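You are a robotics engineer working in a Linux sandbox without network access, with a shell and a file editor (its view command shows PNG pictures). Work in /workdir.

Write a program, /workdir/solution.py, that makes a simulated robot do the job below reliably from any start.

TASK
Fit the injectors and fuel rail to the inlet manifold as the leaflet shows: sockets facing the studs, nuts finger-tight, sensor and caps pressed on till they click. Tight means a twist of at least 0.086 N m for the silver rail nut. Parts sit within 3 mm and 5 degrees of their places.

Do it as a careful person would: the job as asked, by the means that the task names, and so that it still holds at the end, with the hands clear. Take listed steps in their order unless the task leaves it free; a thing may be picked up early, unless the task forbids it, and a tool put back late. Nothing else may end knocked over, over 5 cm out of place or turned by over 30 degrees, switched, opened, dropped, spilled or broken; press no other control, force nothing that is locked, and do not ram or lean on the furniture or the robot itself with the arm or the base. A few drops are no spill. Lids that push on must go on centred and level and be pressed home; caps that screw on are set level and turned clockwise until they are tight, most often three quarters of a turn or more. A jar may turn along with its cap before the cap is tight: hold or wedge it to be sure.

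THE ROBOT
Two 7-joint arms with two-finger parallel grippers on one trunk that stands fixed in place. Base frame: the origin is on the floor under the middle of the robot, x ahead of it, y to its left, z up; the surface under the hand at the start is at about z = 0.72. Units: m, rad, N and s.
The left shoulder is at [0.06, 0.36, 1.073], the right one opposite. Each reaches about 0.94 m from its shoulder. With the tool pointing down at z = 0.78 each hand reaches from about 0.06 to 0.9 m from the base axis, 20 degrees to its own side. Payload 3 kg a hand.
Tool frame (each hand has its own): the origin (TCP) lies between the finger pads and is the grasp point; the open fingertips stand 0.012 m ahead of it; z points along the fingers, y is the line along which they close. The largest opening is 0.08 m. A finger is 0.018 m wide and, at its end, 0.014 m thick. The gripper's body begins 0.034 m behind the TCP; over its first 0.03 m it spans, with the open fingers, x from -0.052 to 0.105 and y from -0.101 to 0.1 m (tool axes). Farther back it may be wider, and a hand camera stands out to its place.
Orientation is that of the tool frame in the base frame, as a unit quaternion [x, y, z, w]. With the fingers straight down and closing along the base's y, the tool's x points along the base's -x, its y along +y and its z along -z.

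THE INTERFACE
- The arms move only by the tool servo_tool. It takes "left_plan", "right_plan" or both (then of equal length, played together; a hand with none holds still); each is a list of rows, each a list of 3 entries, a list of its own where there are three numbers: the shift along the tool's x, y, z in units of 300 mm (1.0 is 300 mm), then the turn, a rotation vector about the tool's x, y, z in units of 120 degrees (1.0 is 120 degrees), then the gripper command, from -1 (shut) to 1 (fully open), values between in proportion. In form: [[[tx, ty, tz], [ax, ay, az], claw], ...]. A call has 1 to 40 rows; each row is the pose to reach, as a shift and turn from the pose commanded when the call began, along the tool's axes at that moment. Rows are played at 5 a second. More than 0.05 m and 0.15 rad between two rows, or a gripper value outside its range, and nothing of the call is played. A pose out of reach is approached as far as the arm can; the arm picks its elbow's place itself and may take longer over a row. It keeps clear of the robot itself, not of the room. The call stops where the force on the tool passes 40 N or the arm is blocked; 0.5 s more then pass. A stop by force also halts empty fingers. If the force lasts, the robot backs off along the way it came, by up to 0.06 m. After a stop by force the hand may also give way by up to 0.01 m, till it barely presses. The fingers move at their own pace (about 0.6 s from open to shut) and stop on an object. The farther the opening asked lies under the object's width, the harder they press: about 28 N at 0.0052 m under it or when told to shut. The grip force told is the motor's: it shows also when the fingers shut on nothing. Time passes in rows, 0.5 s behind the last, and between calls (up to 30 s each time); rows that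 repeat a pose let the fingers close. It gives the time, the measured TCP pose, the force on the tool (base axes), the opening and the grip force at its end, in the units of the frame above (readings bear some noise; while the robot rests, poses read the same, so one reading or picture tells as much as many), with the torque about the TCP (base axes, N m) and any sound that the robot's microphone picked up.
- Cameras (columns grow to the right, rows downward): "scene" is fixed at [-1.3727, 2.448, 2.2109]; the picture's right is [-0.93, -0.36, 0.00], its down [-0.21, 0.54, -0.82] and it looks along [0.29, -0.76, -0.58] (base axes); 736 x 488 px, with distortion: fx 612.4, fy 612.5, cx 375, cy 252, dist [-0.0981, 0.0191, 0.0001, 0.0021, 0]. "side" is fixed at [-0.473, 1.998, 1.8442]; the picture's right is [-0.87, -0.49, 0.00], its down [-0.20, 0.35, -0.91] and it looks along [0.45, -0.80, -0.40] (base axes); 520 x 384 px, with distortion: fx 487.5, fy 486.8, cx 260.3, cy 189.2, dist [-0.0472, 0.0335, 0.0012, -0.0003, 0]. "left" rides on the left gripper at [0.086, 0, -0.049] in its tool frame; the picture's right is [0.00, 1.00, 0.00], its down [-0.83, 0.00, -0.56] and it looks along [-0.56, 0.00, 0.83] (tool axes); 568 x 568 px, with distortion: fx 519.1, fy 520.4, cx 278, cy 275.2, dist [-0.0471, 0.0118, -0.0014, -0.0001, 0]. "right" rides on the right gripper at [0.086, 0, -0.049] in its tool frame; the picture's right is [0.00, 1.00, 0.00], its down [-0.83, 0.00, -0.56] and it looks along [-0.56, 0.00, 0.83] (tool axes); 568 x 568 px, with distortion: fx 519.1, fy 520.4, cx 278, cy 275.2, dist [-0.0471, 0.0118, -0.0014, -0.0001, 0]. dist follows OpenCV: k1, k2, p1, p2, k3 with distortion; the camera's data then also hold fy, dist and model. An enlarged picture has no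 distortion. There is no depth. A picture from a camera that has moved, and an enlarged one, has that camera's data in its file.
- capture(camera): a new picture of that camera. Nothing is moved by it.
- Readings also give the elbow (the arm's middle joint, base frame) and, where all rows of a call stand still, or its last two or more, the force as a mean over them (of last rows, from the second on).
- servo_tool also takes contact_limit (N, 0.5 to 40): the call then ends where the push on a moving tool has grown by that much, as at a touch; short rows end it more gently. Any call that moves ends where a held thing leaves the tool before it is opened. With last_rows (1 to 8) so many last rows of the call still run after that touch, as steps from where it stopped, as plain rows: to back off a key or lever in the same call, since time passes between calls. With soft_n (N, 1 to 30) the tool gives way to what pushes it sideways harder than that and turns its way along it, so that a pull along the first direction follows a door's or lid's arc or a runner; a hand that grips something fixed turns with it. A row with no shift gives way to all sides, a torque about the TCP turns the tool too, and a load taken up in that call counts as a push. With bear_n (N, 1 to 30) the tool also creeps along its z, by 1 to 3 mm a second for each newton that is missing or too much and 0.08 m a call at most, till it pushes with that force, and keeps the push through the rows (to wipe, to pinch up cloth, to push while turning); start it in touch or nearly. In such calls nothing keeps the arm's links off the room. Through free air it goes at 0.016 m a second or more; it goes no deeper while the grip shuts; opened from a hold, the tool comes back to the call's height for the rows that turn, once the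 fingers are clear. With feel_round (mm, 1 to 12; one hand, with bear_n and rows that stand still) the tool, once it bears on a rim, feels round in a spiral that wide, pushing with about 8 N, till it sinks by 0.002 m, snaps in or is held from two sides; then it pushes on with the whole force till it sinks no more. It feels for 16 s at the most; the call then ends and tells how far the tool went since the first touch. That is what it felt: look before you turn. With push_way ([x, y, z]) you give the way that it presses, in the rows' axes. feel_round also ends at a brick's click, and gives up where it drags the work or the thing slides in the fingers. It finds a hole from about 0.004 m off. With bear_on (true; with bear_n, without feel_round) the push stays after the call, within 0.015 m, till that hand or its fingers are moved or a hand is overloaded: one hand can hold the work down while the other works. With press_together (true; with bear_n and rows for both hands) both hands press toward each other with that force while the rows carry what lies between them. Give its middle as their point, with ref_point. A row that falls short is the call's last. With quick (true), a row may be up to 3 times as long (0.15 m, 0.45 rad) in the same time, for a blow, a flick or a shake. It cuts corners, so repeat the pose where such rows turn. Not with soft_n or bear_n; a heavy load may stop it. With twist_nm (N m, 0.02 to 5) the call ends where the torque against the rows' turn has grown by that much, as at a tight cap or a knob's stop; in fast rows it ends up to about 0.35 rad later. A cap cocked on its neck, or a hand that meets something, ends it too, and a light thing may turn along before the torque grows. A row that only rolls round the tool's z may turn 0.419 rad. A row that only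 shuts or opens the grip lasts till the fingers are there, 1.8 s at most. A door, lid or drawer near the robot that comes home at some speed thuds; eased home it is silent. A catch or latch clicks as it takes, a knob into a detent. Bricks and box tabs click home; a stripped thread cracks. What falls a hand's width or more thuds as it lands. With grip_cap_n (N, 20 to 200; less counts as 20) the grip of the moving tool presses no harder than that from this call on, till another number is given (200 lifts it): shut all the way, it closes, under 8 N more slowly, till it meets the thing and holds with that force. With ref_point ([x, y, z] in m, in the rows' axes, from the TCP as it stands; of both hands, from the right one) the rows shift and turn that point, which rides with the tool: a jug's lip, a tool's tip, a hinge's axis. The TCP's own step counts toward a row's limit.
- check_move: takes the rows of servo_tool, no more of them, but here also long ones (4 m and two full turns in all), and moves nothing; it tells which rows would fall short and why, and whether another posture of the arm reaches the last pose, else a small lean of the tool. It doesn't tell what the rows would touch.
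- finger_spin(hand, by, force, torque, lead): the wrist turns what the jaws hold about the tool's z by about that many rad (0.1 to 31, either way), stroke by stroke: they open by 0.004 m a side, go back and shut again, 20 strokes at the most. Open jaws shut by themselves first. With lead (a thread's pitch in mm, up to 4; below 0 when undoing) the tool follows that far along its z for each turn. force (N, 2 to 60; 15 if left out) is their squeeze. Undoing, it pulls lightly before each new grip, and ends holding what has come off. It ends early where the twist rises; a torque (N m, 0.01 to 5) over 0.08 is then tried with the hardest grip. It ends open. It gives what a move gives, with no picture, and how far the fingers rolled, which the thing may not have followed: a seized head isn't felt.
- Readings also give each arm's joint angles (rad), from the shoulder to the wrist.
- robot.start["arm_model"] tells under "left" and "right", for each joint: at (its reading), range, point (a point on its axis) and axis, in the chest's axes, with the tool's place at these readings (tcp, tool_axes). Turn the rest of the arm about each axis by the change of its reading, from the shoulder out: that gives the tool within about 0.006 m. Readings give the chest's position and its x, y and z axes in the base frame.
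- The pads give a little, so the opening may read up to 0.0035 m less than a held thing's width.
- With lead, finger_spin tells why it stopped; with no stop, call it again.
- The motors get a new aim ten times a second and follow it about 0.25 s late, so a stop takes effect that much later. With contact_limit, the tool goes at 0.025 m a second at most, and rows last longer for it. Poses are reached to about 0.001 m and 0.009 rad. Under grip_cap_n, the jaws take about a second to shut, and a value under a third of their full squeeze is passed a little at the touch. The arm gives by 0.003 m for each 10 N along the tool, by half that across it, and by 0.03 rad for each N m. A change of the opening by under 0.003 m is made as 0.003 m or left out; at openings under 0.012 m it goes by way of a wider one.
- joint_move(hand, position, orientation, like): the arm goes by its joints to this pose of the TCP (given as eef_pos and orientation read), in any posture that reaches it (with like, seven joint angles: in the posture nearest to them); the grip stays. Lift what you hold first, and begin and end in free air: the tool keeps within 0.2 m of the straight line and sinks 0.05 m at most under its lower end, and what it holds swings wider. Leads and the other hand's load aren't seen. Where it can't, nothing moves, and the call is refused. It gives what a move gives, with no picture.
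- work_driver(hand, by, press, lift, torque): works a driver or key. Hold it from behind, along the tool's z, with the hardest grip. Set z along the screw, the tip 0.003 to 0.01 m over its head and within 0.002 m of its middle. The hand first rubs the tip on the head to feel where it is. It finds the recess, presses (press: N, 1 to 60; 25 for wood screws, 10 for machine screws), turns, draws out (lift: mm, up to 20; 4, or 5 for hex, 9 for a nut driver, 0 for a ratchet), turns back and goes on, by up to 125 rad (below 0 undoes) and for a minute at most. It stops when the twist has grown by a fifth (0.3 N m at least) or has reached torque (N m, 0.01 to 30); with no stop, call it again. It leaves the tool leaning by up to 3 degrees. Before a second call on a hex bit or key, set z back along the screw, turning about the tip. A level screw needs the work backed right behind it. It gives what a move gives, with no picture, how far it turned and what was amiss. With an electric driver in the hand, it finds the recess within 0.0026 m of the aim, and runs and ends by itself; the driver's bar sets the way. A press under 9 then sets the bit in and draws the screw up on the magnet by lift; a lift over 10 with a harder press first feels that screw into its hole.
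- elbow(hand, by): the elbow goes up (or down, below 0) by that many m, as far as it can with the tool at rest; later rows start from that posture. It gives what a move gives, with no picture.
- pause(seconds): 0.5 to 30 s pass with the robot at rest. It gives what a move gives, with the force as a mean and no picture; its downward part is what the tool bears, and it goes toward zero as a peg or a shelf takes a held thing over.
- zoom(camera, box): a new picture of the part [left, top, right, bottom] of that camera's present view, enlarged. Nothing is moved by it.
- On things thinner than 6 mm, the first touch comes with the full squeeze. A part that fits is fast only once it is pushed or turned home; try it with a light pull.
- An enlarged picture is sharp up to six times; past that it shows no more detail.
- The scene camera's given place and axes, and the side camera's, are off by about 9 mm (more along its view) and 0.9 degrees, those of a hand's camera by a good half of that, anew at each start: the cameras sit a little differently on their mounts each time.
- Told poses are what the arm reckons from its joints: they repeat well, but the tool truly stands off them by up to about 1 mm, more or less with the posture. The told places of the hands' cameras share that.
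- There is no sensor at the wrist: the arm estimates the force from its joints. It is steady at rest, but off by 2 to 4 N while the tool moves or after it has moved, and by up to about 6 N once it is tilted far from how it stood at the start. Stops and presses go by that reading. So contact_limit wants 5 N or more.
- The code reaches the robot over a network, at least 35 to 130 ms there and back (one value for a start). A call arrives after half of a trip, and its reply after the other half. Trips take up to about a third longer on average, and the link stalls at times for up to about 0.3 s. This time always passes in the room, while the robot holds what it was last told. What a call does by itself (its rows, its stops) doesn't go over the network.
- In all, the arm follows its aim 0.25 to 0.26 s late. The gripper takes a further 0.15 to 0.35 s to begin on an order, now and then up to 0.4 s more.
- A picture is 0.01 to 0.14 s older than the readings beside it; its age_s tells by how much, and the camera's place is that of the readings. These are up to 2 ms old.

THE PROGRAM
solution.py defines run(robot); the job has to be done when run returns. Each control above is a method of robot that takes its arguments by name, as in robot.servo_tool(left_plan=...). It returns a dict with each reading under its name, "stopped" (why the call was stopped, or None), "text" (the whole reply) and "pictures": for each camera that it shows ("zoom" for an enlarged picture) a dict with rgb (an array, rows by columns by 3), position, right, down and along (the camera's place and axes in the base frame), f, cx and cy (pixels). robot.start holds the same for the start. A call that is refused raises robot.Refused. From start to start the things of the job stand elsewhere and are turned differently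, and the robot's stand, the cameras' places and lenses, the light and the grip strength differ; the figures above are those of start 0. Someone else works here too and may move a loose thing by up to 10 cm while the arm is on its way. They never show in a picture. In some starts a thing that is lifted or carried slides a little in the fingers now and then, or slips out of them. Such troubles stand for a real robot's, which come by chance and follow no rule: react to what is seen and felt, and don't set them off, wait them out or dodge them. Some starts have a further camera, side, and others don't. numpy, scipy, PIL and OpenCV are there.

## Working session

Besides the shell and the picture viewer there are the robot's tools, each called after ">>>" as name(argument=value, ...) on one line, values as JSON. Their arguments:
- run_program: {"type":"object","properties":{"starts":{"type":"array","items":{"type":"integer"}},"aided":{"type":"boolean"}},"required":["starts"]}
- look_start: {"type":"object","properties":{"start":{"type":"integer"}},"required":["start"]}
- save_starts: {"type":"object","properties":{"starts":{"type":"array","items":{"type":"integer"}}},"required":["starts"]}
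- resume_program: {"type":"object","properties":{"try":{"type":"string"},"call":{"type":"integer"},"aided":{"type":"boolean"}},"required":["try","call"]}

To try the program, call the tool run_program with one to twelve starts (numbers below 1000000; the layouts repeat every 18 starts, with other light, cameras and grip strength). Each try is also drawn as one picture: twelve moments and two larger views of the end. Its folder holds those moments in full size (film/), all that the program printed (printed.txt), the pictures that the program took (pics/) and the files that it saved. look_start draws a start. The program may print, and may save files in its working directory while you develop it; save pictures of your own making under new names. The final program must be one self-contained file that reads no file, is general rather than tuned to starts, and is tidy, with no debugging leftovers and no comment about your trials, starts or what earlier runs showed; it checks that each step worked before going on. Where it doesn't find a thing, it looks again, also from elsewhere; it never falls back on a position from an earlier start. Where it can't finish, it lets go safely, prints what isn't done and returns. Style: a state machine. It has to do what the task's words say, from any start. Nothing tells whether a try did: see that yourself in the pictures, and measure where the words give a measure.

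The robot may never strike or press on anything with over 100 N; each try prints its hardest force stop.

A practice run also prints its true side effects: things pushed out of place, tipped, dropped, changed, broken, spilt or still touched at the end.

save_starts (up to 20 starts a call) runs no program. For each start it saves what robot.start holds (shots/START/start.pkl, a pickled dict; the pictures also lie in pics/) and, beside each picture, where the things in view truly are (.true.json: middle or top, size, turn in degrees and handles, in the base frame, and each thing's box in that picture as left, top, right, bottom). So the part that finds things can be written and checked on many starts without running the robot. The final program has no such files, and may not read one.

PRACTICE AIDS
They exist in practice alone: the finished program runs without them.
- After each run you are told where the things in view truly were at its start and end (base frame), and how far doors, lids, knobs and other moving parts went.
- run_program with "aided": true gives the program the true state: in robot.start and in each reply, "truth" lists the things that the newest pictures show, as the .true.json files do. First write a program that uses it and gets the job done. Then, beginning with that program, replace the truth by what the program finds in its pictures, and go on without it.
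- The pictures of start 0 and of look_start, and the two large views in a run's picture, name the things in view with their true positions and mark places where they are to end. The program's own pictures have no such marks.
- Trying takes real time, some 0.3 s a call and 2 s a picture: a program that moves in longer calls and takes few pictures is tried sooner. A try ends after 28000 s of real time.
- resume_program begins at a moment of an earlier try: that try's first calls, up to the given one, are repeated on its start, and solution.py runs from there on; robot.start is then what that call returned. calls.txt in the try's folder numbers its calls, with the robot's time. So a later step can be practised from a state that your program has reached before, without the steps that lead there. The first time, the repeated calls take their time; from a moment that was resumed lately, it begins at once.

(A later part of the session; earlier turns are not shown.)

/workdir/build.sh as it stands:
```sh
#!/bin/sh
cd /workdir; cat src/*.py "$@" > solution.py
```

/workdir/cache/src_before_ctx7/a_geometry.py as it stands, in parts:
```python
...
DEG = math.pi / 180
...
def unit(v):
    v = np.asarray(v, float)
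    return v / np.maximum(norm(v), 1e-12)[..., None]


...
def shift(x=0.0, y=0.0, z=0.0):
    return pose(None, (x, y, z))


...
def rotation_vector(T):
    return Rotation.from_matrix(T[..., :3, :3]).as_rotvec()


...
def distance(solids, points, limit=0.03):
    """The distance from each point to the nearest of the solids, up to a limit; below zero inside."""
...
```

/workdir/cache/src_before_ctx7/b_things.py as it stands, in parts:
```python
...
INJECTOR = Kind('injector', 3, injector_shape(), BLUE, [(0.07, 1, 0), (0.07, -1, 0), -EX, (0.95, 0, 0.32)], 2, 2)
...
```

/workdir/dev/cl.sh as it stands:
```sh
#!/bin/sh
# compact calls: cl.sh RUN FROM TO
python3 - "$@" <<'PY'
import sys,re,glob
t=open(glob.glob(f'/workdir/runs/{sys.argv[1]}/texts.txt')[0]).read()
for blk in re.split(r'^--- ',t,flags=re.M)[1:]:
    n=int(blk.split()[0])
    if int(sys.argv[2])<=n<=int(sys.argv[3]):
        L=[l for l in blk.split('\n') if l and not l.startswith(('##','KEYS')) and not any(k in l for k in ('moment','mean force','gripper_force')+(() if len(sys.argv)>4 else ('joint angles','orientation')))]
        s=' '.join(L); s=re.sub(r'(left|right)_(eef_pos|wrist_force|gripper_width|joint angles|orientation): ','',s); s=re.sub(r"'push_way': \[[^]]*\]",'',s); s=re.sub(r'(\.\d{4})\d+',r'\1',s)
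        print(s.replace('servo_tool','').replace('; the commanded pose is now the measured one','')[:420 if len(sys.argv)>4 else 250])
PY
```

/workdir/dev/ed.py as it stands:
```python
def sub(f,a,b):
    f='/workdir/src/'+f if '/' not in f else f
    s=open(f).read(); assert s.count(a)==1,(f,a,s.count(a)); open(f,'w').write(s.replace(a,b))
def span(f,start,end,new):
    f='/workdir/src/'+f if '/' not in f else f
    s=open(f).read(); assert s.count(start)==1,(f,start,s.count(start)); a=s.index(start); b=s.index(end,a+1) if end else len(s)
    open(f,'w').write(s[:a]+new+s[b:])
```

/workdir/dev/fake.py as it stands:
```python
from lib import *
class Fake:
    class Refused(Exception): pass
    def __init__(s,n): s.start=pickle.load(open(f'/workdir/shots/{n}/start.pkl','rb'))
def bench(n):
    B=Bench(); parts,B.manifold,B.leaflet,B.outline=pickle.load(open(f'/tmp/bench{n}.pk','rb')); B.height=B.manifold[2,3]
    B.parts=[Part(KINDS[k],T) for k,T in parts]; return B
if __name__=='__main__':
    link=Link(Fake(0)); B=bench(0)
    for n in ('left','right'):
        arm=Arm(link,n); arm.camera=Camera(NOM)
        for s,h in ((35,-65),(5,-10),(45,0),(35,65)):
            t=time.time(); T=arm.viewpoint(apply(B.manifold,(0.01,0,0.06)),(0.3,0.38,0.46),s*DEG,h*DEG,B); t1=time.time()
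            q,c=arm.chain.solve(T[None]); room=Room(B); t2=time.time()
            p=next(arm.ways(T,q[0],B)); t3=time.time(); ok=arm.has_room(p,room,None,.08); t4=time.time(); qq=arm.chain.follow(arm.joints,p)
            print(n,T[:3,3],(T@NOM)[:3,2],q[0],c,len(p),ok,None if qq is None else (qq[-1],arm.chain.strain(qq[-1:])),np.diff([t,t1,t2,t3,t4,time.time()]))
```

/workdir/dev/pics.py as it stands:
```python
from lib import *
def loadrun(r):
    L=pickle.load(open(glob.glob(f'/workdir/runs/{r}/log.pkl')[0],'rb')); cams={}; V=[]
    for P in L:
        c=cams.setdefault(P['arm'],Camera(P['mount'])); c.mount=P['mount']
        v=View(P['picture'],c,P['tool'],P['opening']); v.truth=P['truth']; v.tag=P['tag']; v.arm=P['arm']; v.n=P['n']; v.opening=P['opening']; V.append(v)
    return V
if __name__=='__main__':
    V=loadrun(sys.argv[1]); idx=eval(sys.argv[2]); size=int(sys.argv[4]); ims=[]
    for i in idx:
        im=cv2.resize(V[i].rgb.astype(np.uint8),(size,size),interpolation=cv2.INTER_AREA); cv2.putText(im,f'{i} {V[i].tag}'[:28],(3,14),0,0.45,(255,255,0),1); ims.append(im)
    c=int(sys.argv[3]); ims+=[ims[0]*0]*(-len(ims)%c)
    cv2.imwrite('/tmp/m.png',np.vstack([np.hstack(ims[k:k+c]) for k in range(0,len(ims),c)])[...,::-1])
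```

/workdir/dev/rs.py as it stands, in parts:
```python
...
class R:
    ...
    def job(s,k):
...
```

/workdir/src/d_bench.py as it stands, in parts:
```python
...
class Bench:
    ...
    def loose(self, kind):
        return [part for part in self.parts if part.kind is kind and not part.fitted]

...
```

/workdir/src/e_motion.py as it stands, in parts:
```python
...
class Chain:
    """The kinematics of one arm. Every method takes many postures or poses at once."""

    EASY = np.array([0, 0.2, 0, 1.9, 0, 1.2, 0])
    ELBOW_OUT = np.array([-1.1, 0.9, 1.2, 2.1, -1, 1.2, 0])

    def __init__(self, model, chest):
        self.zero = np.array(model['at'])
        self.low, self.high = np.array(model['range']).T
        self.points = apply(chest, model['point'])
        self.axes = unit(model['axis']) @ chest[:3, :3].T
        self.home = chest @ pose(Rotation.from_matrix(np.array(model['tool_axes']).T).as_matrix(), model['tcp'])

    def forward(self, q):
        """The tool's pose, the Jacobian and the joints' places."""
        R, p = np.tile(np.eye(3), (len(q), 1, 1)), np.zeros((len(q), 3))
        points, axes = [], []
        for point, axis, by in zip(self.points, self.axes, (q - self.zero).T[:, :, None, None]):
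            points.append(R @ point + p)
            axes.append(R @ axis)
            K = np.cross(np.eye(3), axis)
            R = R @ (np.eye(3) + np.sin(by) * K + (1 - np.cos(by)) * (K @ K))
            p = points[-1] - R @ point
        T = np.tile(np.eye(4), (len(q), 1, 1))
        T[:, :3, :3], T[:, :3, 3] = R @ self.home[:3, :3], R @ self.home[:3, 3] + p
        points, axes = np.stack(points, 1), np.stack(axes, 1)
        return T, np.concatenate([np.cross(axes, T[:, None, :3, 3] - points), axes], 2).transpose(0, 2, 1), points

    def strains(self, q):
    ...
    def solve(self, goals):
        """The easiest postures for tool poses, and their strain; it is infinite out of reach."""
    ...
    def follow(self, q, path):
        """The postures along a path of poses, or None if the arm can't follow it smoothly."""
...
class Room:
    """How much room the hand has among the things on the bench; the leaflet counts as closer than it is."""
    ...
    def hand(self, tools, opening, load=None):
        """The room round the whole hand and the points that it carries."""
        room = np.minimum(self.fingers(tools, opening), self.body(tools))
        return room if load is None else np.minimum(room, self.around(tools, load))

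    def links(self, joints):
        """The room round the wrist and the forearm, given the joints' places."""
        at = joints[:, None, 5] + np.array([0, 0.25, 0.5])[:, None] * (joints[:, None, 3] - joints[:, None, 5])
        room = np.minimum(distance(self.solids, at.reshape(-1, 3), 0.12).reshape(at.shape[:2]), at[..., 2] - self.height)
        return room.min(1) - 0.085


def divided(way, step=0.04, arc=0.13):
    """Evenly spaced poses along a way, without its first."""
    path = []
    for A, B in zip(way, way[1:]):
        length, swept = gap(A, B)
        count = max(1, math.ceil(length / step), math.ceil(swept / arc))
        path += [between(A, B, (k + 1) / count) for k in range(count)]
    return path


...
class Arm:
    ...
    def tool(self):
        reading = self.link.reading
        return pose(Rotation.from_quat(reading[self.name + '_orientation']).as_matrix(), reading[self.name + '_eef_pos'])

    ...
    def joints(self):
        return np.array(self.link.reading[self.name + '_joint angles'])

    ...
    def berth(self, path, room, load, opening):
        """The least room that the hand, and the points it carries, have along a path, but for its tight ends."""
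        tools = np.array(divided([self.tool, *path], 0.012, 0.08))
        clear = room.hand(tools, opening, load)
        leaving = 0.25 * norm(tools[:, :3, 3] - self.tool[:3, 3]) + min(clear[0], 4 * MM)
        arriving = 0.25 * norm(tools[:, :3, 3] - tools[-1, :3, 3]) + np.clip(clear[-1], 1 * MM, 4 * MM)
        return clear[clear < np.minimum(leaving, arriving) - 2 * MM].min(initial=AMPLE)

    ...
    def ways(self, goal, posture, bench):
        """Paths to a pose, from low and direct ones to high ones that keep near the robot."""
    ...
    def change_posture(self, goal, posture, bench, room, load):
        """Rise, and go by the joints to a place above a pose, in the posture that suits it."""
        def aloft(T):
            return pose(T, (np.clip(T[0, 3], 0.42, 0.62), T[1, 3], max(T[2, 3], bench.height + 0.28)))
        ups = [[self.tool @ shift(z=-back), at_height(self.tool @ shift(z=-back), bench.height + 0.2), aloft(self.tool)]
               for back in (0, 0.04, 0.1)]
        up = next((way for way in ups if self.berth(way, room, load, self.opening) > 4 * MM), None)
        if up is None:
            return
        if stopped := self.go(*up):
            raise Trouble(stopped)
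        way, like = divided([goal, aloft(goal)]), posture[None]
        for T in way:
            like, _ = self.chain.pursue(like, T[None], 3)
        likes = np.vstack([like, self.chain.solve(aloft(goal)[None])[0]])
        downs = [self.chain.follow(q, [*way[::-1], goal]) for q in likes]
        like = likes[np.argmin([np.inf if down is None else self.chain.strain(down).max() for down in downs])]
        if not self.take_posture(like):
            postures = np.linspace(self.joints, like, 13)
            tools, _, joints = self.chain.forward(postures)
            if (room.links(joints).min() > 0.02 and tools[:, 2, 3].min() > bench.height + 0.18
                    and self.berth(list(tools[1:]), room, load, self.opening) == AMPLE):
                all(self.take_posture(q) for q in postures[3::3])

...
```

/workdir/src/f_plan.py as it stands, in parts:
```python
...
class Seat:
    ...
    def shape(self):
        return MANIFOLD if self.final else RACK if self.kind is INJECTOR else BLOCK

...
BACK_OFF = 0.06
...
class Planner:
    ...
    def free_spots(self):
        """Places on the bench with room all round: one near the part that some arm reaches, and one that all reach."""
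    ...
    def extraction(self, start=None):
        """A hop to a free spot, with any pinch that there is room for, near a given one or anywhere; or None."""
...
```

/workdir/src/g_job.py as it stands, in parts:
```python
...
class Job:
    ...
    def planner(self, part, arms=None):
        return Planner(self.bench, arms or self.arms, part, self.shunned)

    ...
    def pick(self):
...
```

View /tmp/m.png

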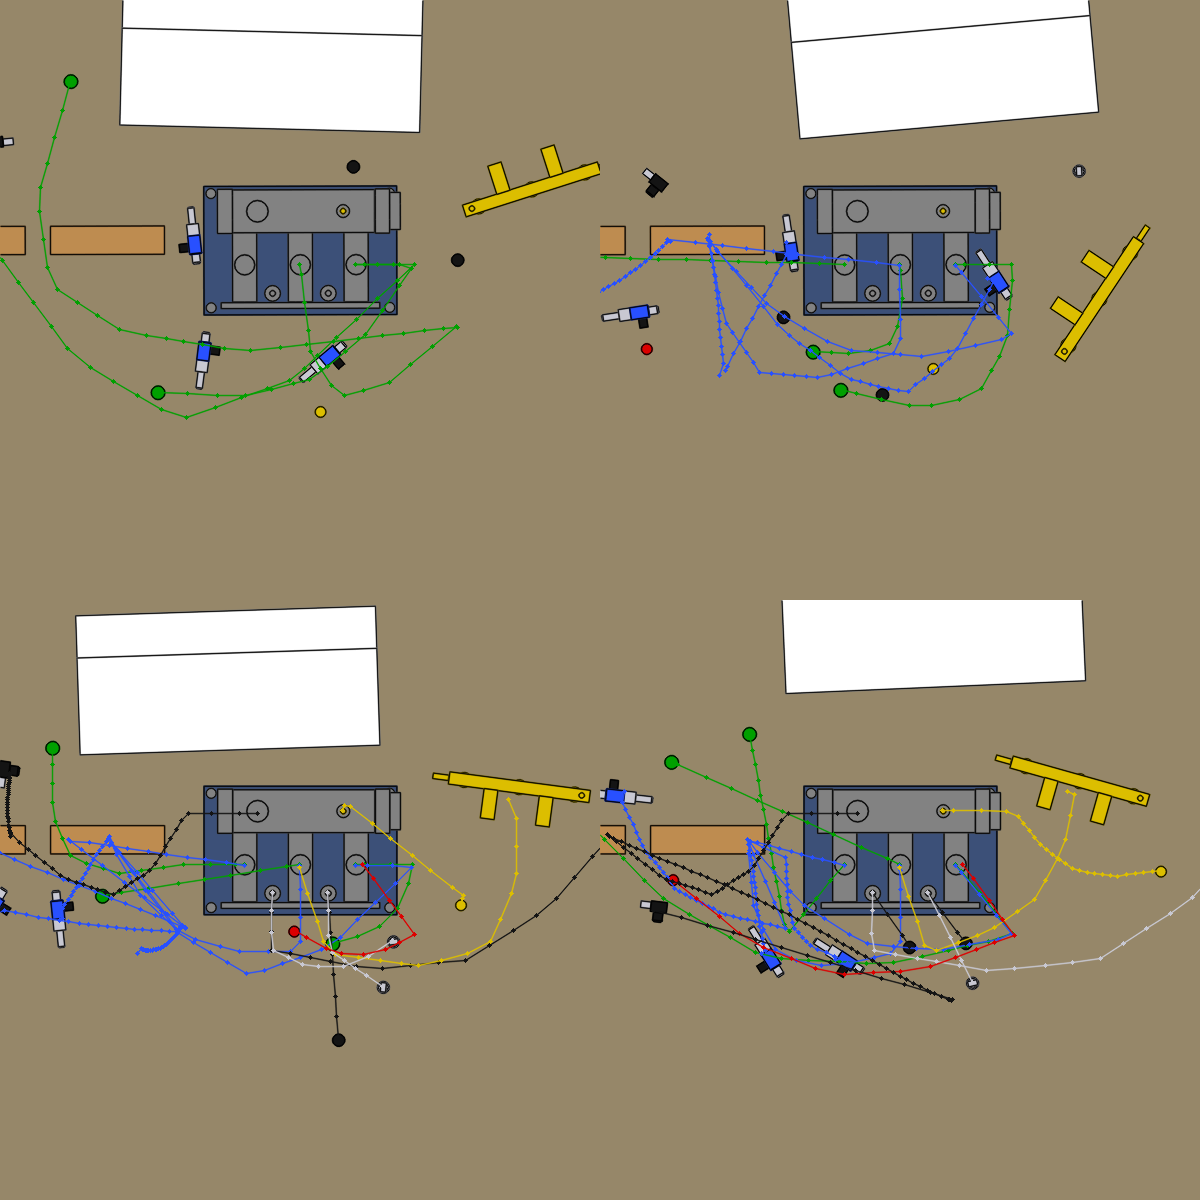

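```bash
cd /workdir && cat > /tmp/t1.py <<'EOF'
from rs import *
r=R('020_start7'); job=r.job(59); B=job.bench
for p in B.loose(INJECTOR):
    pl=job.planner(p); t=time.time(); h=pl.extraction(); print(p.point, pl.free_spots(), None if h is None else (h.arm.name,h.cost,h.target[:3,3]), time.time()-t)
EOF
./py /tmp/t1.py; grep -n -B8 -A6 "TROUBLE" runs/020_start10/trace.txt | cut -c1-220 | head -90
```

```text
[0.56 0.4  0.73] [array([0.54, 0.51, 0.72]), array([0.42, 0.18, 0.72])] ('left', np.float64(0.6835517097127356), array([0.39, 0.22, 0.73])) 3.8552842140197754
[0.77 0.09 0.73] [array([0.45, 0.27, 0.72]), array([0.42, 0.18, 0.72])] ('left', np.float64(1.1347377983576634), array([0.37, 0.18, 0.73])) 7.16651177406311
261-[122] t569 c318 p76 release
262-[123] t573 c321 p76 check
263-     near_seat 1 fuel rail (array([-0.2,  0.2, -0.1]), array([-0.3,  0.1,  0. ]))
264-[124] t573 c322 p77 choose
265-     r rail nut at [ 170 -242    7] -> SEAT c1.9 th0 pick0 tip3 w13+14
266-     FLIP r rail nut at [ 170 -242    7] -> spot[ 0.54 -0.21] c7.1 th48 pick48 tip8 w16+14
267-[125] t573 c322 p77 approach
268-     323 servo_tool stopped in row 12 (right hand): the arm was blocked (forearm on something outside); the commanded pose is now  
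269:    TROUBLE stopped in row 12 (right hand): the arm was blocked (forearm on something outside); the commanded pose is now the measured one
270-[126] t577 c323 p77 recover
271-[127] t579 c325 p78 choose
272-     r rail nut at [ 170 -242    7] -> SEAT c2.0 th0 pick0 tip3 w13+14
273-     FLIP impossible
274-[128] t579 c325 p78 approach
275-     refit (array([-0.1,  0.2,  0.4]), '5 deg', 'sharp 0.78')
--
289-     near_seat 1 rail nut (array([-0.4, -0.3,  0.8]), array([ 0. ,  0.1, 60.5]))
290-[135] t767 c346 p81 choose
291-     r rail nut at [ 190 -297    6] -> SEAT c2.0 th0 pick0 tip3 w13+14
292-     FLIP r rail nut at [ 190 -297    6] -> spot[ 0.54 -0.27] c7.7 th48 pick48 tip8 w16+14
293-[136] t767 c346 p81 approach
294-     refit (array([-0.3, -0.2,  0.3]), '3 deg', 'sharp 0.74')
295-     r rail nut at [ 190 -297    7] -> spot[ 0.54 -0.27] c7.1 th48 pick48 tip8 w16+14
296-[137] t773 c348 p82 pick
297:    TROUBLE the grip on the rail nut is wrong
298-[138] t780 c353 p82 recover
299-[139] t783 c355 p83 choose
300-     r rail nut at [ 190 -297    7] -> SEAT c2.2 th0 pick0 tip3 w13+14
301-[140] t783 c355 p83 approach
302-     refit (array([ 5.2, -5. ,  0.3]), '36 deg', 'sharp 0.74')
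303-     r rail nut at [ 195 -302    7] -> SEAT c2.1 th0 pick0 tip3 w13+14
--
316-     375 finger_spin the twist at the wrist rose to the torque asked for 
317-[146] t965 c375 p86 release
318-[147] t968 c377 p86 check
319-     near_seat 1 rail nut (array([-0.3,  0.1,  0.4]), array([ -0.1,  -0.4, -30.2]))
320-[148] t968 c378 p87 choose
321-     l red cap at [-145  206    8] -> SEAT c1.8 th12 pick12 tip8 w15+14
322-     FLIP l red cap at [-145  206    8] -> spot[0.51 0.26] c3.0 th48 pick48 tip13 w15+14
323-[149] t968 c378 p87 approach
324:    TROUBLE there is no free way
325-[150] t978 c381 p87 recover
326-[151] t978 c382 p88 choose
327-     l red cap at [-145  206    8] -> SEAT c1.8 th12 pick12 tip8 w15+14
328-     FLIP impossible
329-[152] t978 c382 p88 approach
330-     refit (array([ 0.5, -0.6,  0.1]), '13 deg', 'sharp 0.67')
```

```bash
cd /workdir && dev/cl.sh 020_start10 321 325 x | cut -c1-260 | head -70; cat > /tmp/t2.py <<'EOF'
from rs import *
r=R('020_start10'); job=r.job(125); B=job.bench; hop=job.hop; arm=hop.arm
print('leaflet',B.leaflet[:3,3],rotation_vector(B.leaflet)/DEG,'manifold',B.manifold[:3,3], 'outline', B.outline.min(0),B.outline.max(0))
print(arm.joints, hop.pick)
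job2=r.job(126); a2=job2.arms[1]; print(a2.joints, a2.tool); T,J,P=a2.chain.forward(a2.joints[None]); print(P[0]); room=Room(B); print(room.links(P), room.hand(a2.tool[None],0.03))
print(r.V[-1].truth[:0]); 
for t in r.V[0].truth+r.V[5].truth+r.V[6].truth: 
    if t['name'] not in ('seal',): print(t['name'],t['centre'],t.get('size'))
EOF
./py /tmp/t2.py 2>&1 | cut -c1-200 | head -60
```

```text
321 release  {'right_plan': 3} t: 572.6 [0.5779, 0.0303, 0.9187] [0.709, -0.705, -0.001, -0.006] [-1.3, -2.4, 0.1] 0.0258 [0.565, 0.469, 0.087, 1.829, -0.045, 0.834, -0.902]
322 check zoom {'camera': 'right', 'box': [0.0, 0.0, 568.0, 568.0]} 0.97 times; it has an f, cx and cy of its own
323 approach  {'right_plan': 12} t: 576.6 [0.7387, -0.1619, 0.795] [0.722, -0.561, 0.322, 0.247] [0.2, -1.1, 0.0] 0.031 [0.632, 1.028, -0.243, 1.304, -0.67, 1.147, -0.951] the right forearm leant on something, up to 23 N stops so far: 1 stopped in row 12 (righ
324 recover  {'right_plan': 10, 'contact_limit': 15} t: 579.2 [0.7285, -0.1269, 0.8282] [0.722, -0.56, 0.322, 0.248] [1.5, -2.6, 1.2] 0.031 [0.674, 0.988, -0.225, 1.281, -0.653, 1.229, -0.962] the right forearm leant on something, up to 8 N stops so far: 1
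325 recover zoom {'camera': 'right', 'box': [0, 0, 568, 568]} 0.97 times; it has an f, cx and cy of its own
leaflet [0.8  0.14 0.72] [ 0.    0.   10.08] manifold [0.58 0.03 0.72] outline [ 0.24 -0.57] [1.05 0.63]
[ 0.56  0.47  0.09  1.83 -0.04  0.83 -0.9 ] [[ 0.17 -0.97  0.19  0.75]
 [-0.65 -0.25 -0.72 -0.21]
 [ 0.74  0.   -0.67  0.74]
 [ 0.    0.    0.    1.  ]]
[ 0.63  1.03 -0.24  1.3  -0.67  1.15 -0.95] [[ 0.16 -0.97  0.19  0.74]
 [-0.65 -0.25 -0.72 -0.16]
 [ 0.74 -0.   -0.67  0.8 ]
 [ 0.    0.    0.    1.  ]]
[[ 0.06 -0.36  1.07]
 [ 0.06 -0.36  1.07]
 [ 0.28 -0.2   1.24]
 [ 0.32 -0.19  1.17]
 [ 0.64 -0.06  0.97]
 [ 0.64 -0.06  0.97]
 [ 0.72 -0.09  0.86]]
[0.03] [0.03]
[]
injector seal [0.711, 0.133, 0.726] [0.019, 0.019, 0.012]
fuel injector [0.559, 0.266, 0.728] [0.017, 0.03, 0.08]
injector seal [0.723, 0.188, 0.726] [0.019, 0.019, 0.012]
fuel injector [0.67, 0.503, 0.728] [0.017, 0.03, 0.08]
injector seal [0.716, 0.262, 0.726] [0.019, 0.019, 0.012]
fuel injector [0.609, 0.183, 0.728] [0.017, 0.03, 0.08]
rail spacer [0.515, -0.272, 0.735] [0.017, 0.017, 0.03]
rail spacer [0.433, -0.126, 0.735] [0.017, 0.017, 0.03]
fuel rail [0.608, -0.249, 0.74] [0.222, 0.061, 0.04]
silver rail nut [0.769, -0.266, 0.725] [0.017, 0.017, 0.011]
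silver rail nut [0.749, -0.211, 0.725] [0.017, 0.017, 0.011]
air sensor [0.435, 0.115, 0.731] [0.022, 0.038, 0.029]
yellow vacuum cap [0.452, -0.182, 0.728] [0.015, 0.015, 0.017]
red valve cap [0.433, 0.236, 0.728] [0.015, 0.015, 0.017]
injector seal [0.711, 0.133, 0.726] [0.019, 0.019, 0.012]
fuel injector [0.559, 0.266, 0.728] [0.017, 0.03, 0.08]
injector seal [0.723, 0.188, 0.726] [0.019, 0.019, 0.012]
fuel injector [0.67, 0.503, 0.728] [0.017, 0.03, 0.08]
injector seal [0.716, 0.262, 0.726] [0.019, 0.019, 0.012]
fuel injector [0.609, 0.183, 0.728] [0.017, 0.03, 0.08]
rail spacer [0.515, -0.272, 0.735] [0.017, 0.017, 0.03]
rail spacer [0.433, -0.126, 0.735] [0.017, 0.017, 0.03]
fuel rail [0.608, -0.249, 0.74] [0.222, 0.061, 0.04]
silver rail nut [0.769, -0.266, 0.725] [0.017, 0.017, 0.011]
silver rail nut [0.749, -0.211, 0.725] [0.017, 0.017, 0.011]
air sensor [0.435, 0.115, 0.731] [0.022, 0.038, 0.029]
yellow vacuum cap [0.452, -0.182, 0.728] [0.015, 0.015, 0.017]
red valve cap [0.433, 0.236, 0.728] [0.015, 0.015, 0.017]
injector seal [0.711, 0.133, 0.726] [0.019, 0.019, 0.012]
fuel injector [0.559, 0.266, 0.728] [0.017, 0.03, 0.08]
injector seal [0.723, 0.188, 0.726] [0.019, 0.019, 0.012]
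fuel injector [0.67, 0.503, 0.728] [0.017, 0.03, 0.08]
injector seal [0.716, 0.262, 0.726] [0.019, 0.019, 0.012]
fuel injector [0.609, 0.183, 0.728] [0.017, 0.03, 0.08]
rail spacer [0.515, -0.272, 0.735] [0.017, 0.017, 0.03]
rail spacer [0.433, -0.126, 0.735] [0.017, 0.017, 0.03]
fuel rail [0.608, -0.249, 0.74] [0.222, 0.061, 0.04]
silver rail nut [0.769, -0.266, 0.725] [0.017, 0.017, 0.011]
silver rail nut [0.749, -0.211, 0.725] [0.017, 0.017, 0.011]
air sensor [0.435, 0.115, 0.731] [0.022, 0.038, 0.029]
yellow vacuum cap [0.452, -0.182, 0.728] [0.015, 0.015, 0.017]
red valve cap [0.433, 0.236, 0.728] [0.015, 0.015, 0.017]
```

```bash
cd /workdir && cat > /tmp/t2.py <<'EOF'
from rs import *
r=R('020_start10'); 
for k in (126,127):
  job2=r.job(k); B=job2.bench; a2=job2.arms[1]; T,J,P=a2.chain.forward(a2.joints[None]); room=Room(B); ax=J[0,3:,5]; w=P[0,5]; f=unit(w-P[0,3]); print(ax, J[0,3:,4], f)
  for s in (-1,1):
    print(s,[[round(distance(room.solids,(w+s*ax*y-J[0,3:,4]*z)[None],0.2)[0]*1e3) for z in (0,0.05,0.1,0.15)] for y in (0.05,0.08,0.11)])
print(a2.chain.axes, a2.chain.zero)
EOF
./py /tmp/t2.py 2>&1 | cut -c1-200 | head -60; grep -l "leant on" runs/*/texts.txt; grep -h "leant on" runs/0{17,18,19,20}*/texts.txt | cut -c1-100 | sort | uniq -c
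```

```text
[-0.69  0.39 -0.61] [ 0.71  0.23 -0.67] [ 0.8   0.32 -0.5 ]
-1 [[159, 174, 200, 200], [188, 200, 200, 200], [200, 200, 200, 200]]
1 [[72, 101, 141, 184], [53, 87, 126, 170], [39, 68, 112, 160]]
[-0.69  0.39 -0.61] [ 0.72  0.3  -0.62] [ 0.8   0.39 -0.45]
-1 [[179, 196, 200, 200], [200, 200, 200, 200], [200, 200, 200, 200]]
1 [[110, 132, 164, 200], [87, 112, 148, 191], [67, 96, 136, 182]]
[[ 0.    0.    1.  ]
 [-0.28  0.96  0.  ]
 [-0.2  -0.06  0.98]
 [-0.38  0.92 -0.02]
 [ 0.84  0.34 -0.42]
 [-0.37  0.93  0.  ]
 [ 0.    0.   -1.  ]] [ 0.28 -0.21  0.11  2.22  0.03  1.13  0.38]
runs/020_start10/texts.txt
      1 KEYS ['stopped in row 12 (right hand)', 'stops so far', 'the right forearm leant on something, up to
      1 KEYS ['the right forearm leant on something, up to 8 N']
      1 the right forearm leant on something, up to 23 N
      1 the right forearm leant on something, up to 8 N
```

```bash
cd /workdir && cat > /tmp/e2.py <<'EOF'
from ed import *
sub('e_motion.py','''        """The tool's pose, the Jacobian and the joints' places."""''','''        """The tool's pose, the Jacobian, and the middles of balls that enclose the wrist and the forearm."""''')
sub('e_motion.py','''        return T, np.concatenate([np.cross(axes, T[:, None, :3, 3] - points), axes], 2).transpose(0, 2, 1), points
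''','''        balls = points[:, None, 5] + self.BALLS @ np.stack([points[:, 3] - points[:, 5], axes[:, 5]], 1)
        return T, np.concatenate([np.cross(axes, T[:, None, :3, 3] - points), axes], 2).transpose(0, 2, 1), balls
''')
sub('e_motion.py','''    ELBOW_OUT = np.array([-1.1, 0.9, 1.2, 2.1, -1, 1.2, 0])
''','''    ELBOW_OUT = np.array([-1.1, 0.9, 1.2, 2.1, -1, 1.2, 0])
    BALLS = np.array([(0, 0), (0.25, 0), (0.5, 0), (0, 0.075), (0.25, 0.045)])      # share toward the elbow, and m sideways
''')
span('e_motion.py','    def links(self, joints):','def divided','''    def links(self, balls):
        """The room round the wrist and the forearm."""
        room = distance(self.solids, balls.reshape(-1, 3), 0.12).reshape(balls.shape[:2])
        return np.minimum(room, balls[..., 2] - self.height).min(1) - 0.085


''')
sub('e_motion.py','''            tools, _, joints = self.chain.forward(postures)
            if (room.links(joints).min()''','''            tools, _, balls = self.chain.forward(postures)
            if (room.links(balls).min()''')
EOF
./py /tmp/e2.py; cat > /tmp/t3.py <<'EOF'
from rs import *
r=R('020_start10'); job=r.job(149); B=job.bench; hop=job.hop; arm=hop.arm
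print(job.arm.name, [ (a.joints, a.tool[:3,3]) for a in job.arms])
job=r.job(150); print(job.arm.name, [ (a.joints, a.tool[:3,3]) for a in job.arms]); print(hop.pick, arm.chain.solve(hop.pick[None]))
EOF
./py /tmp/t3.py; dev/cl.sh 020_start10 378 383 x | cut -c1-250; cat dev/t_plan.py; cat dev/scan_all.sh; ls /tmp/bench*.pk | wc -l
```

```text
right [(array([ 0.63, -0.81, -0.84,  2.48, -0.58,  1.33,  0.14]), array([0.42, 0.5 , 1.1 ])), (array([ 1.  ,  0.45, -0.3 ,  1.84,  0.17,  0.89,  1.15]), array([0.54, 0.07, 0.94]))]
left [(array([0.15, 0.28, 0.07, 1.9 , 0.14, 1.78, 0.18]), array([0.48, 0.24, 1.  ])), (array([ 0.52, -0.74, -0.75,  2.49, -0.5 ,  1.28,  0.07]), array([ 0.42, -0.5 ,  1.1 ]))]
[[-0.67 -0.   -0.74  0.44]
 [-0.    1.   -0.    0.24]
 [ 0.74 -0.   -0.67  0.74]
 [ 0.    0.    0.    1.  ]] (array([[0.17, 0.68, 0.07, 2.07, 0.14, 1.21, 0.13]]), array([0.01]))
378 check zoom {'camera': 'right', 'box': [141.9914, 155.1035, 424.7842, 437.8962]} 1.99 times; it has an f, cx and cy of its own
379 approach  {'right_plan': 17} t: 973.6 [0.4192, -0.4996, 1.0988] [0.002, 1.0, 0.002, 0.001] [-0.7, -0.8, 0.5] 0.0217 [0.515, -0.744, -0.754, 2.491, -0.501, 1.278, 0.07] stops so far: 1
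380 approach  {'left_plan': 3} t: 975.4 [0.4204, 0.5005, 1.0989] [0.0, 1.0, -0.003, 0.001] [0.7, 0.6, 2.6] 0.0241 [0.632, -0.815, -0.834, 2.475, -0.583, 1.33, 0.138] stops so far: 1
381 approach joint_move {'hand': 'left', 'position': [0.4814, 0.2360, 0.9995], 'like': [0.1426, 0.2800, 0.0702, 1.8998, 0.1455, 1.7846, 0.1869], 'orientation': [-4.4402e-06, 0.9135, -1.9830e-06, -0.4067]} t: 978.0 [0.4818, 0.236, 0.9991] [0.001, 0.91
382 recover zoom {'camera': 'left', 'box': [0, 0, 568, 568]} 0.97 times; it has an f, cx and cy of its own
383 approach  {'left_plan': 7} t: 981.4 [0.4438, 0.2324, 0.7983] [0.126, 0.987, 0.012, -0.103] [-0.7, 1.7, 3.7] 0.0291 [0.218, 0.262, 0.091, 2.557, -0.023, 0.531, 0.073] stops so far: 1
from fake import *
def desc(h,B):
    G=h.grip; tl=np.degrees(np.arccos(-G[2,2])); pl=h.target@G
    where='SEAT' if h.seat and h.seat.final else 'holder%s'%(h.seat.spot,) if h.seat else 'spot%s'%(h.target[:2,3].round(2),)
    return f"{h.arm.name[0]} {where} c{h.cost:.1f} th{tl:.0f} pick{np.degrees(np.arccos(-h.pick[2,2])):.0f} tip{apply(G,(0,0,.012))[2]*1e3:.0f} m{(h.opening-h.width)*1e3:.0f} yaw{np.degrees(np.arctan2(-pl[1,0],-pl[0,0])):.0f}"
if __name__=='__main__':
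  for k in KINDS:
    t=time.time(); g=grips_of(k); print(k.name,len(g.tools),round(time.time()-t,1),end='; ')
  print()
  for n in eval(sys.argv[1]):
    link=Link(Fake(n)); B=bench(n); arms=[Arm(link,s) for s in ('left','right')]
    print('== start',n,B.manifold[:2,3])
    for seat in leaflet_seats():
        t=time.time(); parts=B.loose(seat.kind)
        if not parts: print('  no',seat.kind.name); B.parts.append(Part(seat.kind,seat.home(B),fitted=True)); continue
        part=min(parts,key=lambda p:norm(p.point-seat.home(B)[:3,3])); held=False; out=[]; at=apply(inverse(B.manifold),part.point)*1e3
        for i in range(4):
            h=Planner(B,arms,part).route(part.pose,seat,held)
            if h is None: out.append('NONE'); break
            out.append(desc(h,B)); part.pose=h.target; held=bool(h.seat)
            if h.seat and h.seat.final: break
        part.pose=seat.home(B); part.fitted=True
        if len(sys.argv)<3 or 'NONE' in out or len(out)>1+(seat.kind in (INJECTOR,SENSOR)) or float(out[0].split(' c')[1].split()[0])>(10 if seat.kind in (INJECTOR,SENSOR) else 5):
            print(f'  {seat.kind.name[:8]:8} {at.round()} {time.time()-t:.1f}s',' | '.join(out))
cd /workdir/dev; export OMP_NUM_THREADS=1 OPENBLAS_NUM_THREADS=1; (python3 t_scan.py "range(0,9)" > /tmp/a.txt 2>&1 &  python3 t_scan.py "range(9,18)" > /tmp/b.txt 2>&1; wait); cat /tmp/a.txt /tmp/b.txt
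18
```

```bash
cd /workdir && cat > /tmp/t3.py <<'EOF'
from rs import *
r=R('020_start10'); job=r.job(149); hop=job.hop
job=r.job(150); arm=job.arms[0]; B=job.bench; goal=hop.pick@shift(z=-BACK_OFF); room=Room(B); (q,),(s,)=arm.chain.solve(goal[None])
print(arm.tool, goal, q, s, hop.opening, arm.opening)
print('room at goal',room.hand(goal[None],hop.opening), room.hand(goal[None],0.0241),room.links(arm.chain.forward(q[None])[2]))
for path in arm.ways(goal,q,B):
    b=arm.berth(path,room,None,hop.opening); ps=arm.chain.follow(arm.joints,path)
    print(len(path),round(b*1e3,1), None if ps is None else room.links(arm.chain.forward(ps)[2]).min().round(3),end=' | ')
EOF
./py /tmp/t3.py
```

```text
[[-0.67  0.   -0.74  0.48]
 [ 0.    1.    0.    0.24]
 [ 0.74  0.   -0.67  1.  ]
 [ 0.    0.    0.    1.  ]] [[-0.67 -0.   -0.74  0.48]
 [-0.    1.   -0.    0.24]
 [ 0.74 -0.   -0.67  0.78]
 [ 0.    0.    0.    1.  ]] [0.16 0.67 0.06 1.93 0.13 1.36 0.14] 0.010032464933125082 0.028999999999999998 0.0241
room at goal [0.] [0.] [0.03]
6 -2.5 0.035 | 6 -2.5 0.035 | 6 -2.5 0.035 | 6 -2.5 0.035 | 6 -2.5 0.035 | 6 -2.3 0.035 | 6 -2.5 0.035 | 6 -2.4 0.035 | 6 -2.5 0.035 | 11 -2.4 0.035 | 11 -2.5 0.035 | 14 -2.5 0.035 | 15 -2.5 0.035 | 9 -10.0 0.035 | 9 -10.0 0.035 | 9 -10.0 0.035 | 9 -10.0 0.035 | 9 -10.0 0.035 | 9 -10.0 0.035 | 9 -10.0 0.035 | 9 -10.0 0.035 | 14 -10.0 0.035 | 14 -10.0 0.035 | 15 -10.0 0.035 | 15 -10.0 0.035 | 
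```

```bash
cd /workdir && export OMP_NUM_THREADS=1 OPENBLAS_NUM_THREADS=1; (./py dev/t_plan.py "range(0,9)" q > /tmp/a.txt 2>&1 & ./py dev/t_plan.py "range(9,18)" q > /tmp/b.txt 2>&1; wait); cat /tmp/a.txt /tmp/b.txt | cut -c1-230
```

```text
fuel rail 563 0.3; injector 5046 2.7; seal 351 0.0; red cap 510 0.0; yellow cap 510 0.0; air sensor 1864 0.2; spacer 296 0.0; rail nut 724 0.1; 
== start 0 [0.63 0.13]
  seal     [-205.  170.    7.] 0.3s l SEAT c5.1 th0 pick0 tip7 m14 yaw0
  injector [-96.  94.   9.] 3.3s l spot[0.54 0.35] c18.6 th90 pick2 tip77 m5 yaw131 | l holder(35, 215) c6.9 th80 pick11 tip55 m14 yaw150 | l SEAT c1.2 th0 pick0 tip47 m14 yaw0
  injector [ 48. 158.   9.] 3.0s l spot[0.46 0.39] c15.7 th90 pick11 tip56 m14 yaw-94 | l holder(35, 215) c7.7 th80 pick11 tip55 m14 yaw150 | l SEAT c1.1 th0 pick0 tip53 m14 yaw0
  rail nut [ 182. -206.    7.] 0.6s r spot[ 0.54 -0.09] c7.5 th24 pick24 tip6 m14 yaw-45 | l SEAT c1.7 th0 pick0 tip3 m14 yaw15
  air sens [149. 359.  11.] 5.4s l spot[0.54 0.46] c14.0 th80 pick10 tip18 m14 yaw90 | l holder(35, 405) c8.7 th63 pick27 tip24 m14 yaw120 | l SEAT c2.9 th0 pick0 tip18 m14 yaw-180
== start 1 [ 0.58 -0.02]
  injector [167. 159.   9.] 6.3s l spot[0.45 0.49] c13.8 th90 pick11 tip56 m14 yaw41 | l holder(35, 325) c7.1 th80 pick11 tip55 m14 yaw150 | l SEAT c1.4 th0 pick0 tip53 m14 yaw-0
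  air sens [-190.  360.   11.] 9.1s l spot[0.48 0.35] c12.8 th120 pick30 tip27 m14 yaw90 | l holder(35, 405) c8.2 th63 pick27 tip24 m14 yaw90 | l SEAT c2.8 th0 pick0 tip18 m14 yaw180
== start 2 [0.68 0.08]
  seal     [183. 211.   6.] 0.2s l SEAT c5.9 th12 pick12 tip7 m14 yaw-60
  air sens [-58. 339.  11.] 5.6s l spot[0.54 0.44] c13.3 th70 pick20 tip17 m14 yaw-90 | l holder(35, 405) c8.6 th63 pick27 tip24 m14 yaw120 | l SEAT c3.0 th0 pick0 tip18 m14 yaw-180
== start 3 [0.58 0.08]
  rail nut [  86. -173.    6.] 0.7s l spot[ 0.54 -0.15] c7.0 th12 pick12 tip5 m14 yaw-90 | r SEAT c2.0 th0 pick0 tip3 m14 yaw30
  air sens [-44. 199.  11.] 4.1s l spot[0.48 0.35] c13.3 th105 pick15 tip26 m14 yaw90 | l holder(35, 405) c8.4 th63 pick27 tip24 m14 yaw90 | l SEAT c2.7 th0 pick0 tip18 m14 yaw-180
== start 4 [0.58 0.18]
  injector [ -4. 149.   9.] 3.2s l spot[0.51 0.38] c13.2 th90 pick14 tip56 m14 yaw41 | l holder(35, 215) c6.9 th80 pick11 tip55 m14 yaw150 | l SEAT c1.2 th0 pick0 tip53 m14 yaw-0
== start 5 [ 0.68 -0.02]
  injector [232. 341.   8.] 0.6s NONE
== start 6 [0.63 0.08]
  injector [ 44. 407.  17.] 1.4s l holder(35, 215) c11.5 th48 pick44 tip75 m14 yaw-114 | l SEAT c1.1 th0 pick0 tip47 m14 yaw0
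== start 7 [0.63 0.03]
  injector [ 18. 152.   9.] 4.1s l spot[0.46 0.21] c14.2 th90 pick11 tip56 m14 yaw-49 | r holder(35, 215) c7.6 th80 pick11 tip58 m14 yaw-180 | l SEAT c1.2 th0 pick0 tip50 m14 yaw-90
  air sens [116. 338.  11.] 0.5s l holder(35, 405) c10.5 th63 pick27 tip24 m14 yaw90 | l SEAT c2.7 th0 pick0 tip18 m14 yaw-180
== start 8 [0.58 0.08]
  injector [220. 286.   8.] 5.7s l spot[0.52 0.54] c13.7 th105 pick15 tip39 m14 yaw42 | l holder(35, 325) c7.9 th80 pick11 tip55 m14 yaw-150 | l SEAT c1.7 th0 pick0 tip50 m14 yaw-90
fuel rail 563 0.3; injector 5046 2.6; seal 351 0.0; red cap 510 0.0; yellow cap 510 0.0; air sensor 1864 0.2; spacer 296 0.0; rail nut 724 0.1; 
== start 9 [ 0.63 -0.07]
  injector [ 26. 161.   9.] 0.3s NONE
  air sens [156. 221.  11.] 6.3s l holder(35, 405) c12.3 th70 pick20 tip27 m14 yaw90 | l SEAT c2.8 th0 pick0 tip18 m14 yaw-180
== start 10 [0.58 0.03]
  injector [ 19. 146.   9.] 6.9s l spot[0.51 0.35] c14.0 th90 pick14 tip56 m14 yaw41 | l holder(35, 325) c7.3 th80 pick11 tip55 m14 yaw150 | l SEAT c1.5 th12 pick12 tip47 m14 yaw0
  injector [-24. 248.   8.] 6.3s l spot[0.51 0.32] c13.0 th105 pick15 tip34 m8 yaw-48 | l holder(35, 325) c7.2 th80 pick11 tip55 m14 yaw150 | l SEAT c1.4 th0 pick0 tip53 m14 yaw0
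  air sens [-149.   93.   11.] 0.8s l holder(35, 405) c10.2 th63 pick27 tip24 m14 yaw60 | l SEAT c2.6 th0 pick0 tip18 m14 yaw-180
== start 11 [0.58 0.13]
  injector [25. 55. 40.] 0.5s NONE
  no injector
  rail nut [-93.  29.   7.] 0.7s r spot[0.42 0.15] c7.4 th24 pick24 tip6 m14 yaw-0 | r SEAT c1.6 th0 pick0 tip3 m14 yaw0
== start 12 [0.63 0.13]
  seal     [123.  56.   6.] 0.4s NONE
  injector [-126.   58.    9.] 6.2s l holder(35, 325) c12.9 th70 pick20 tip58 m8 yaw90 | l SEAT c1.1 th0 pick0 tip47 m14 yaw0
  injector [ 40. 145.  12.] 3.6s l spot[ 0.59 -0.12] c17.6 th90 pick12 tip38 m5 yaw-4 | l holder(35, 270) c7.0 th80 pick11 tip55 m14 yaw150 | l SEAT c1.1 th0 pick0 tip47 m14 yaw0
  rail nut [  90. -179.    6.] 0.1s r SEAT c5.8 th0 pick0 tip2 m14 yaw0
  air sens [-56. 198.  10.] 5.6s l spot[0.54 0.38] c14.6 th80 pick10 tip15 m14 yaw-90 | l holder(35, 405) c8.9 th63 pick27 tip24 m14 yaw120 | l SEAT c2.9 th0 pick0 tip18 m14 yaw-180
== start 13 [0.58 0.13]
  injector [-99.   7.   9.] 6.2s r spot[0.34 0.18] c13.7 th105 pick15 tip29 m14 yaw-3 | l holder(35, 325) c8.2 th80 pick11 tip55 m14 yaw150 | l SEAT c1.4 th0 pick0 tip47 m14 yaw0
  air sens [-18. 266.  11.] 4.4s l spot[0.48 0.41] c14.3 th90 pick0 tip19 m14 yaw-90 | l holder(35, 405) c8.5 th63 pick27 tip24 m14 yaw90 | l SEAT c2.7 th0 pick0 tip18 m14 yaw-180
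== start 14 [0.63 0.13]
  seal     [257. 321.   6.] 1.8s l spot[ 0.54 -0.09] c10.0 th36 pick36 tip9 m14 yaw90 | l SEAT c3.4 th0 pick0 tip7 m14 yaw0
  injector [-128.  -40.    8.] 2.3s l holder(35, 270) c12.3 th80 pick11 tip55 m8 yaw-150 | l SEAT c1.6 th0 pick0 tip50 m14 yaw-90
  injector [ 27. 147.   9.] 3.5s l spot[0.54 0.35] c13.2 th90 pick14 tip56 m14 yaw41 | l holder(35, 270) c6.8 th80 pick11 tip55 m14 yaw150 | l SEAT c1.2 th0 pick0 tip53 m14 yaw0
== start 15 [ 0.63 -0.17]
  injector [151.  73.   9.] 3.0s r spot[0.56 0.15] c12.2 th80 pick10 tip27 m14 yaw176 | r holder(35, 215) c6.1 th80 pick11 tip55 m14 yaw150 | r SEAT c1.3 th0 pick0 tip47 m14 yaw-0
  air sens [117. 338.  10.] 8.1s l spot[0.55 0.07] c13.2 th90 pick0 tip19 m14 yaw45 | l holder(35, 405) c8.5 th63 pick27 tip24 m14 yaw60 | l SEAT c2.9 th0 pick0 tip18 m14 yaw180
== start 16 [0.63 0.08]
== start 17 [ 0.58 -0.02]
  injector [10. 27. 14.] 0.7s NONE
  injector [136. 138.   9.] 5.8s l spot[0.45 0.28] c15.9 th90 pick8 tip77 m14 yaw-49 | r holder(35, 215) c7.2 th80 pick11 tip55 m14 yaw150 | l SEAT c1.2 th0 pick0 tip50 m14 yaw-90
  rail nut [180. -94.   7.] 0.3s r spot[ 0.54 -0.33] c7.9 th12 pick12 tip5 m14 yaw-0 | r SEAT c2.3 th0 pick0 tip3 m14 yaw15
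  air sens [-338. -311.   11.] 0.6s l holder(35, 405) c10.4 th63 pick27 tip24 m14 yaw60 | l SEAT c2.2 th12 pick12 tip18 m14 yaw0
```

```bash
cd /workdir && ./build.sh dev/x_run.py && python3 -c "import ast;ast.parse(open('solution.py').read())"
```

```text
(no output)
```

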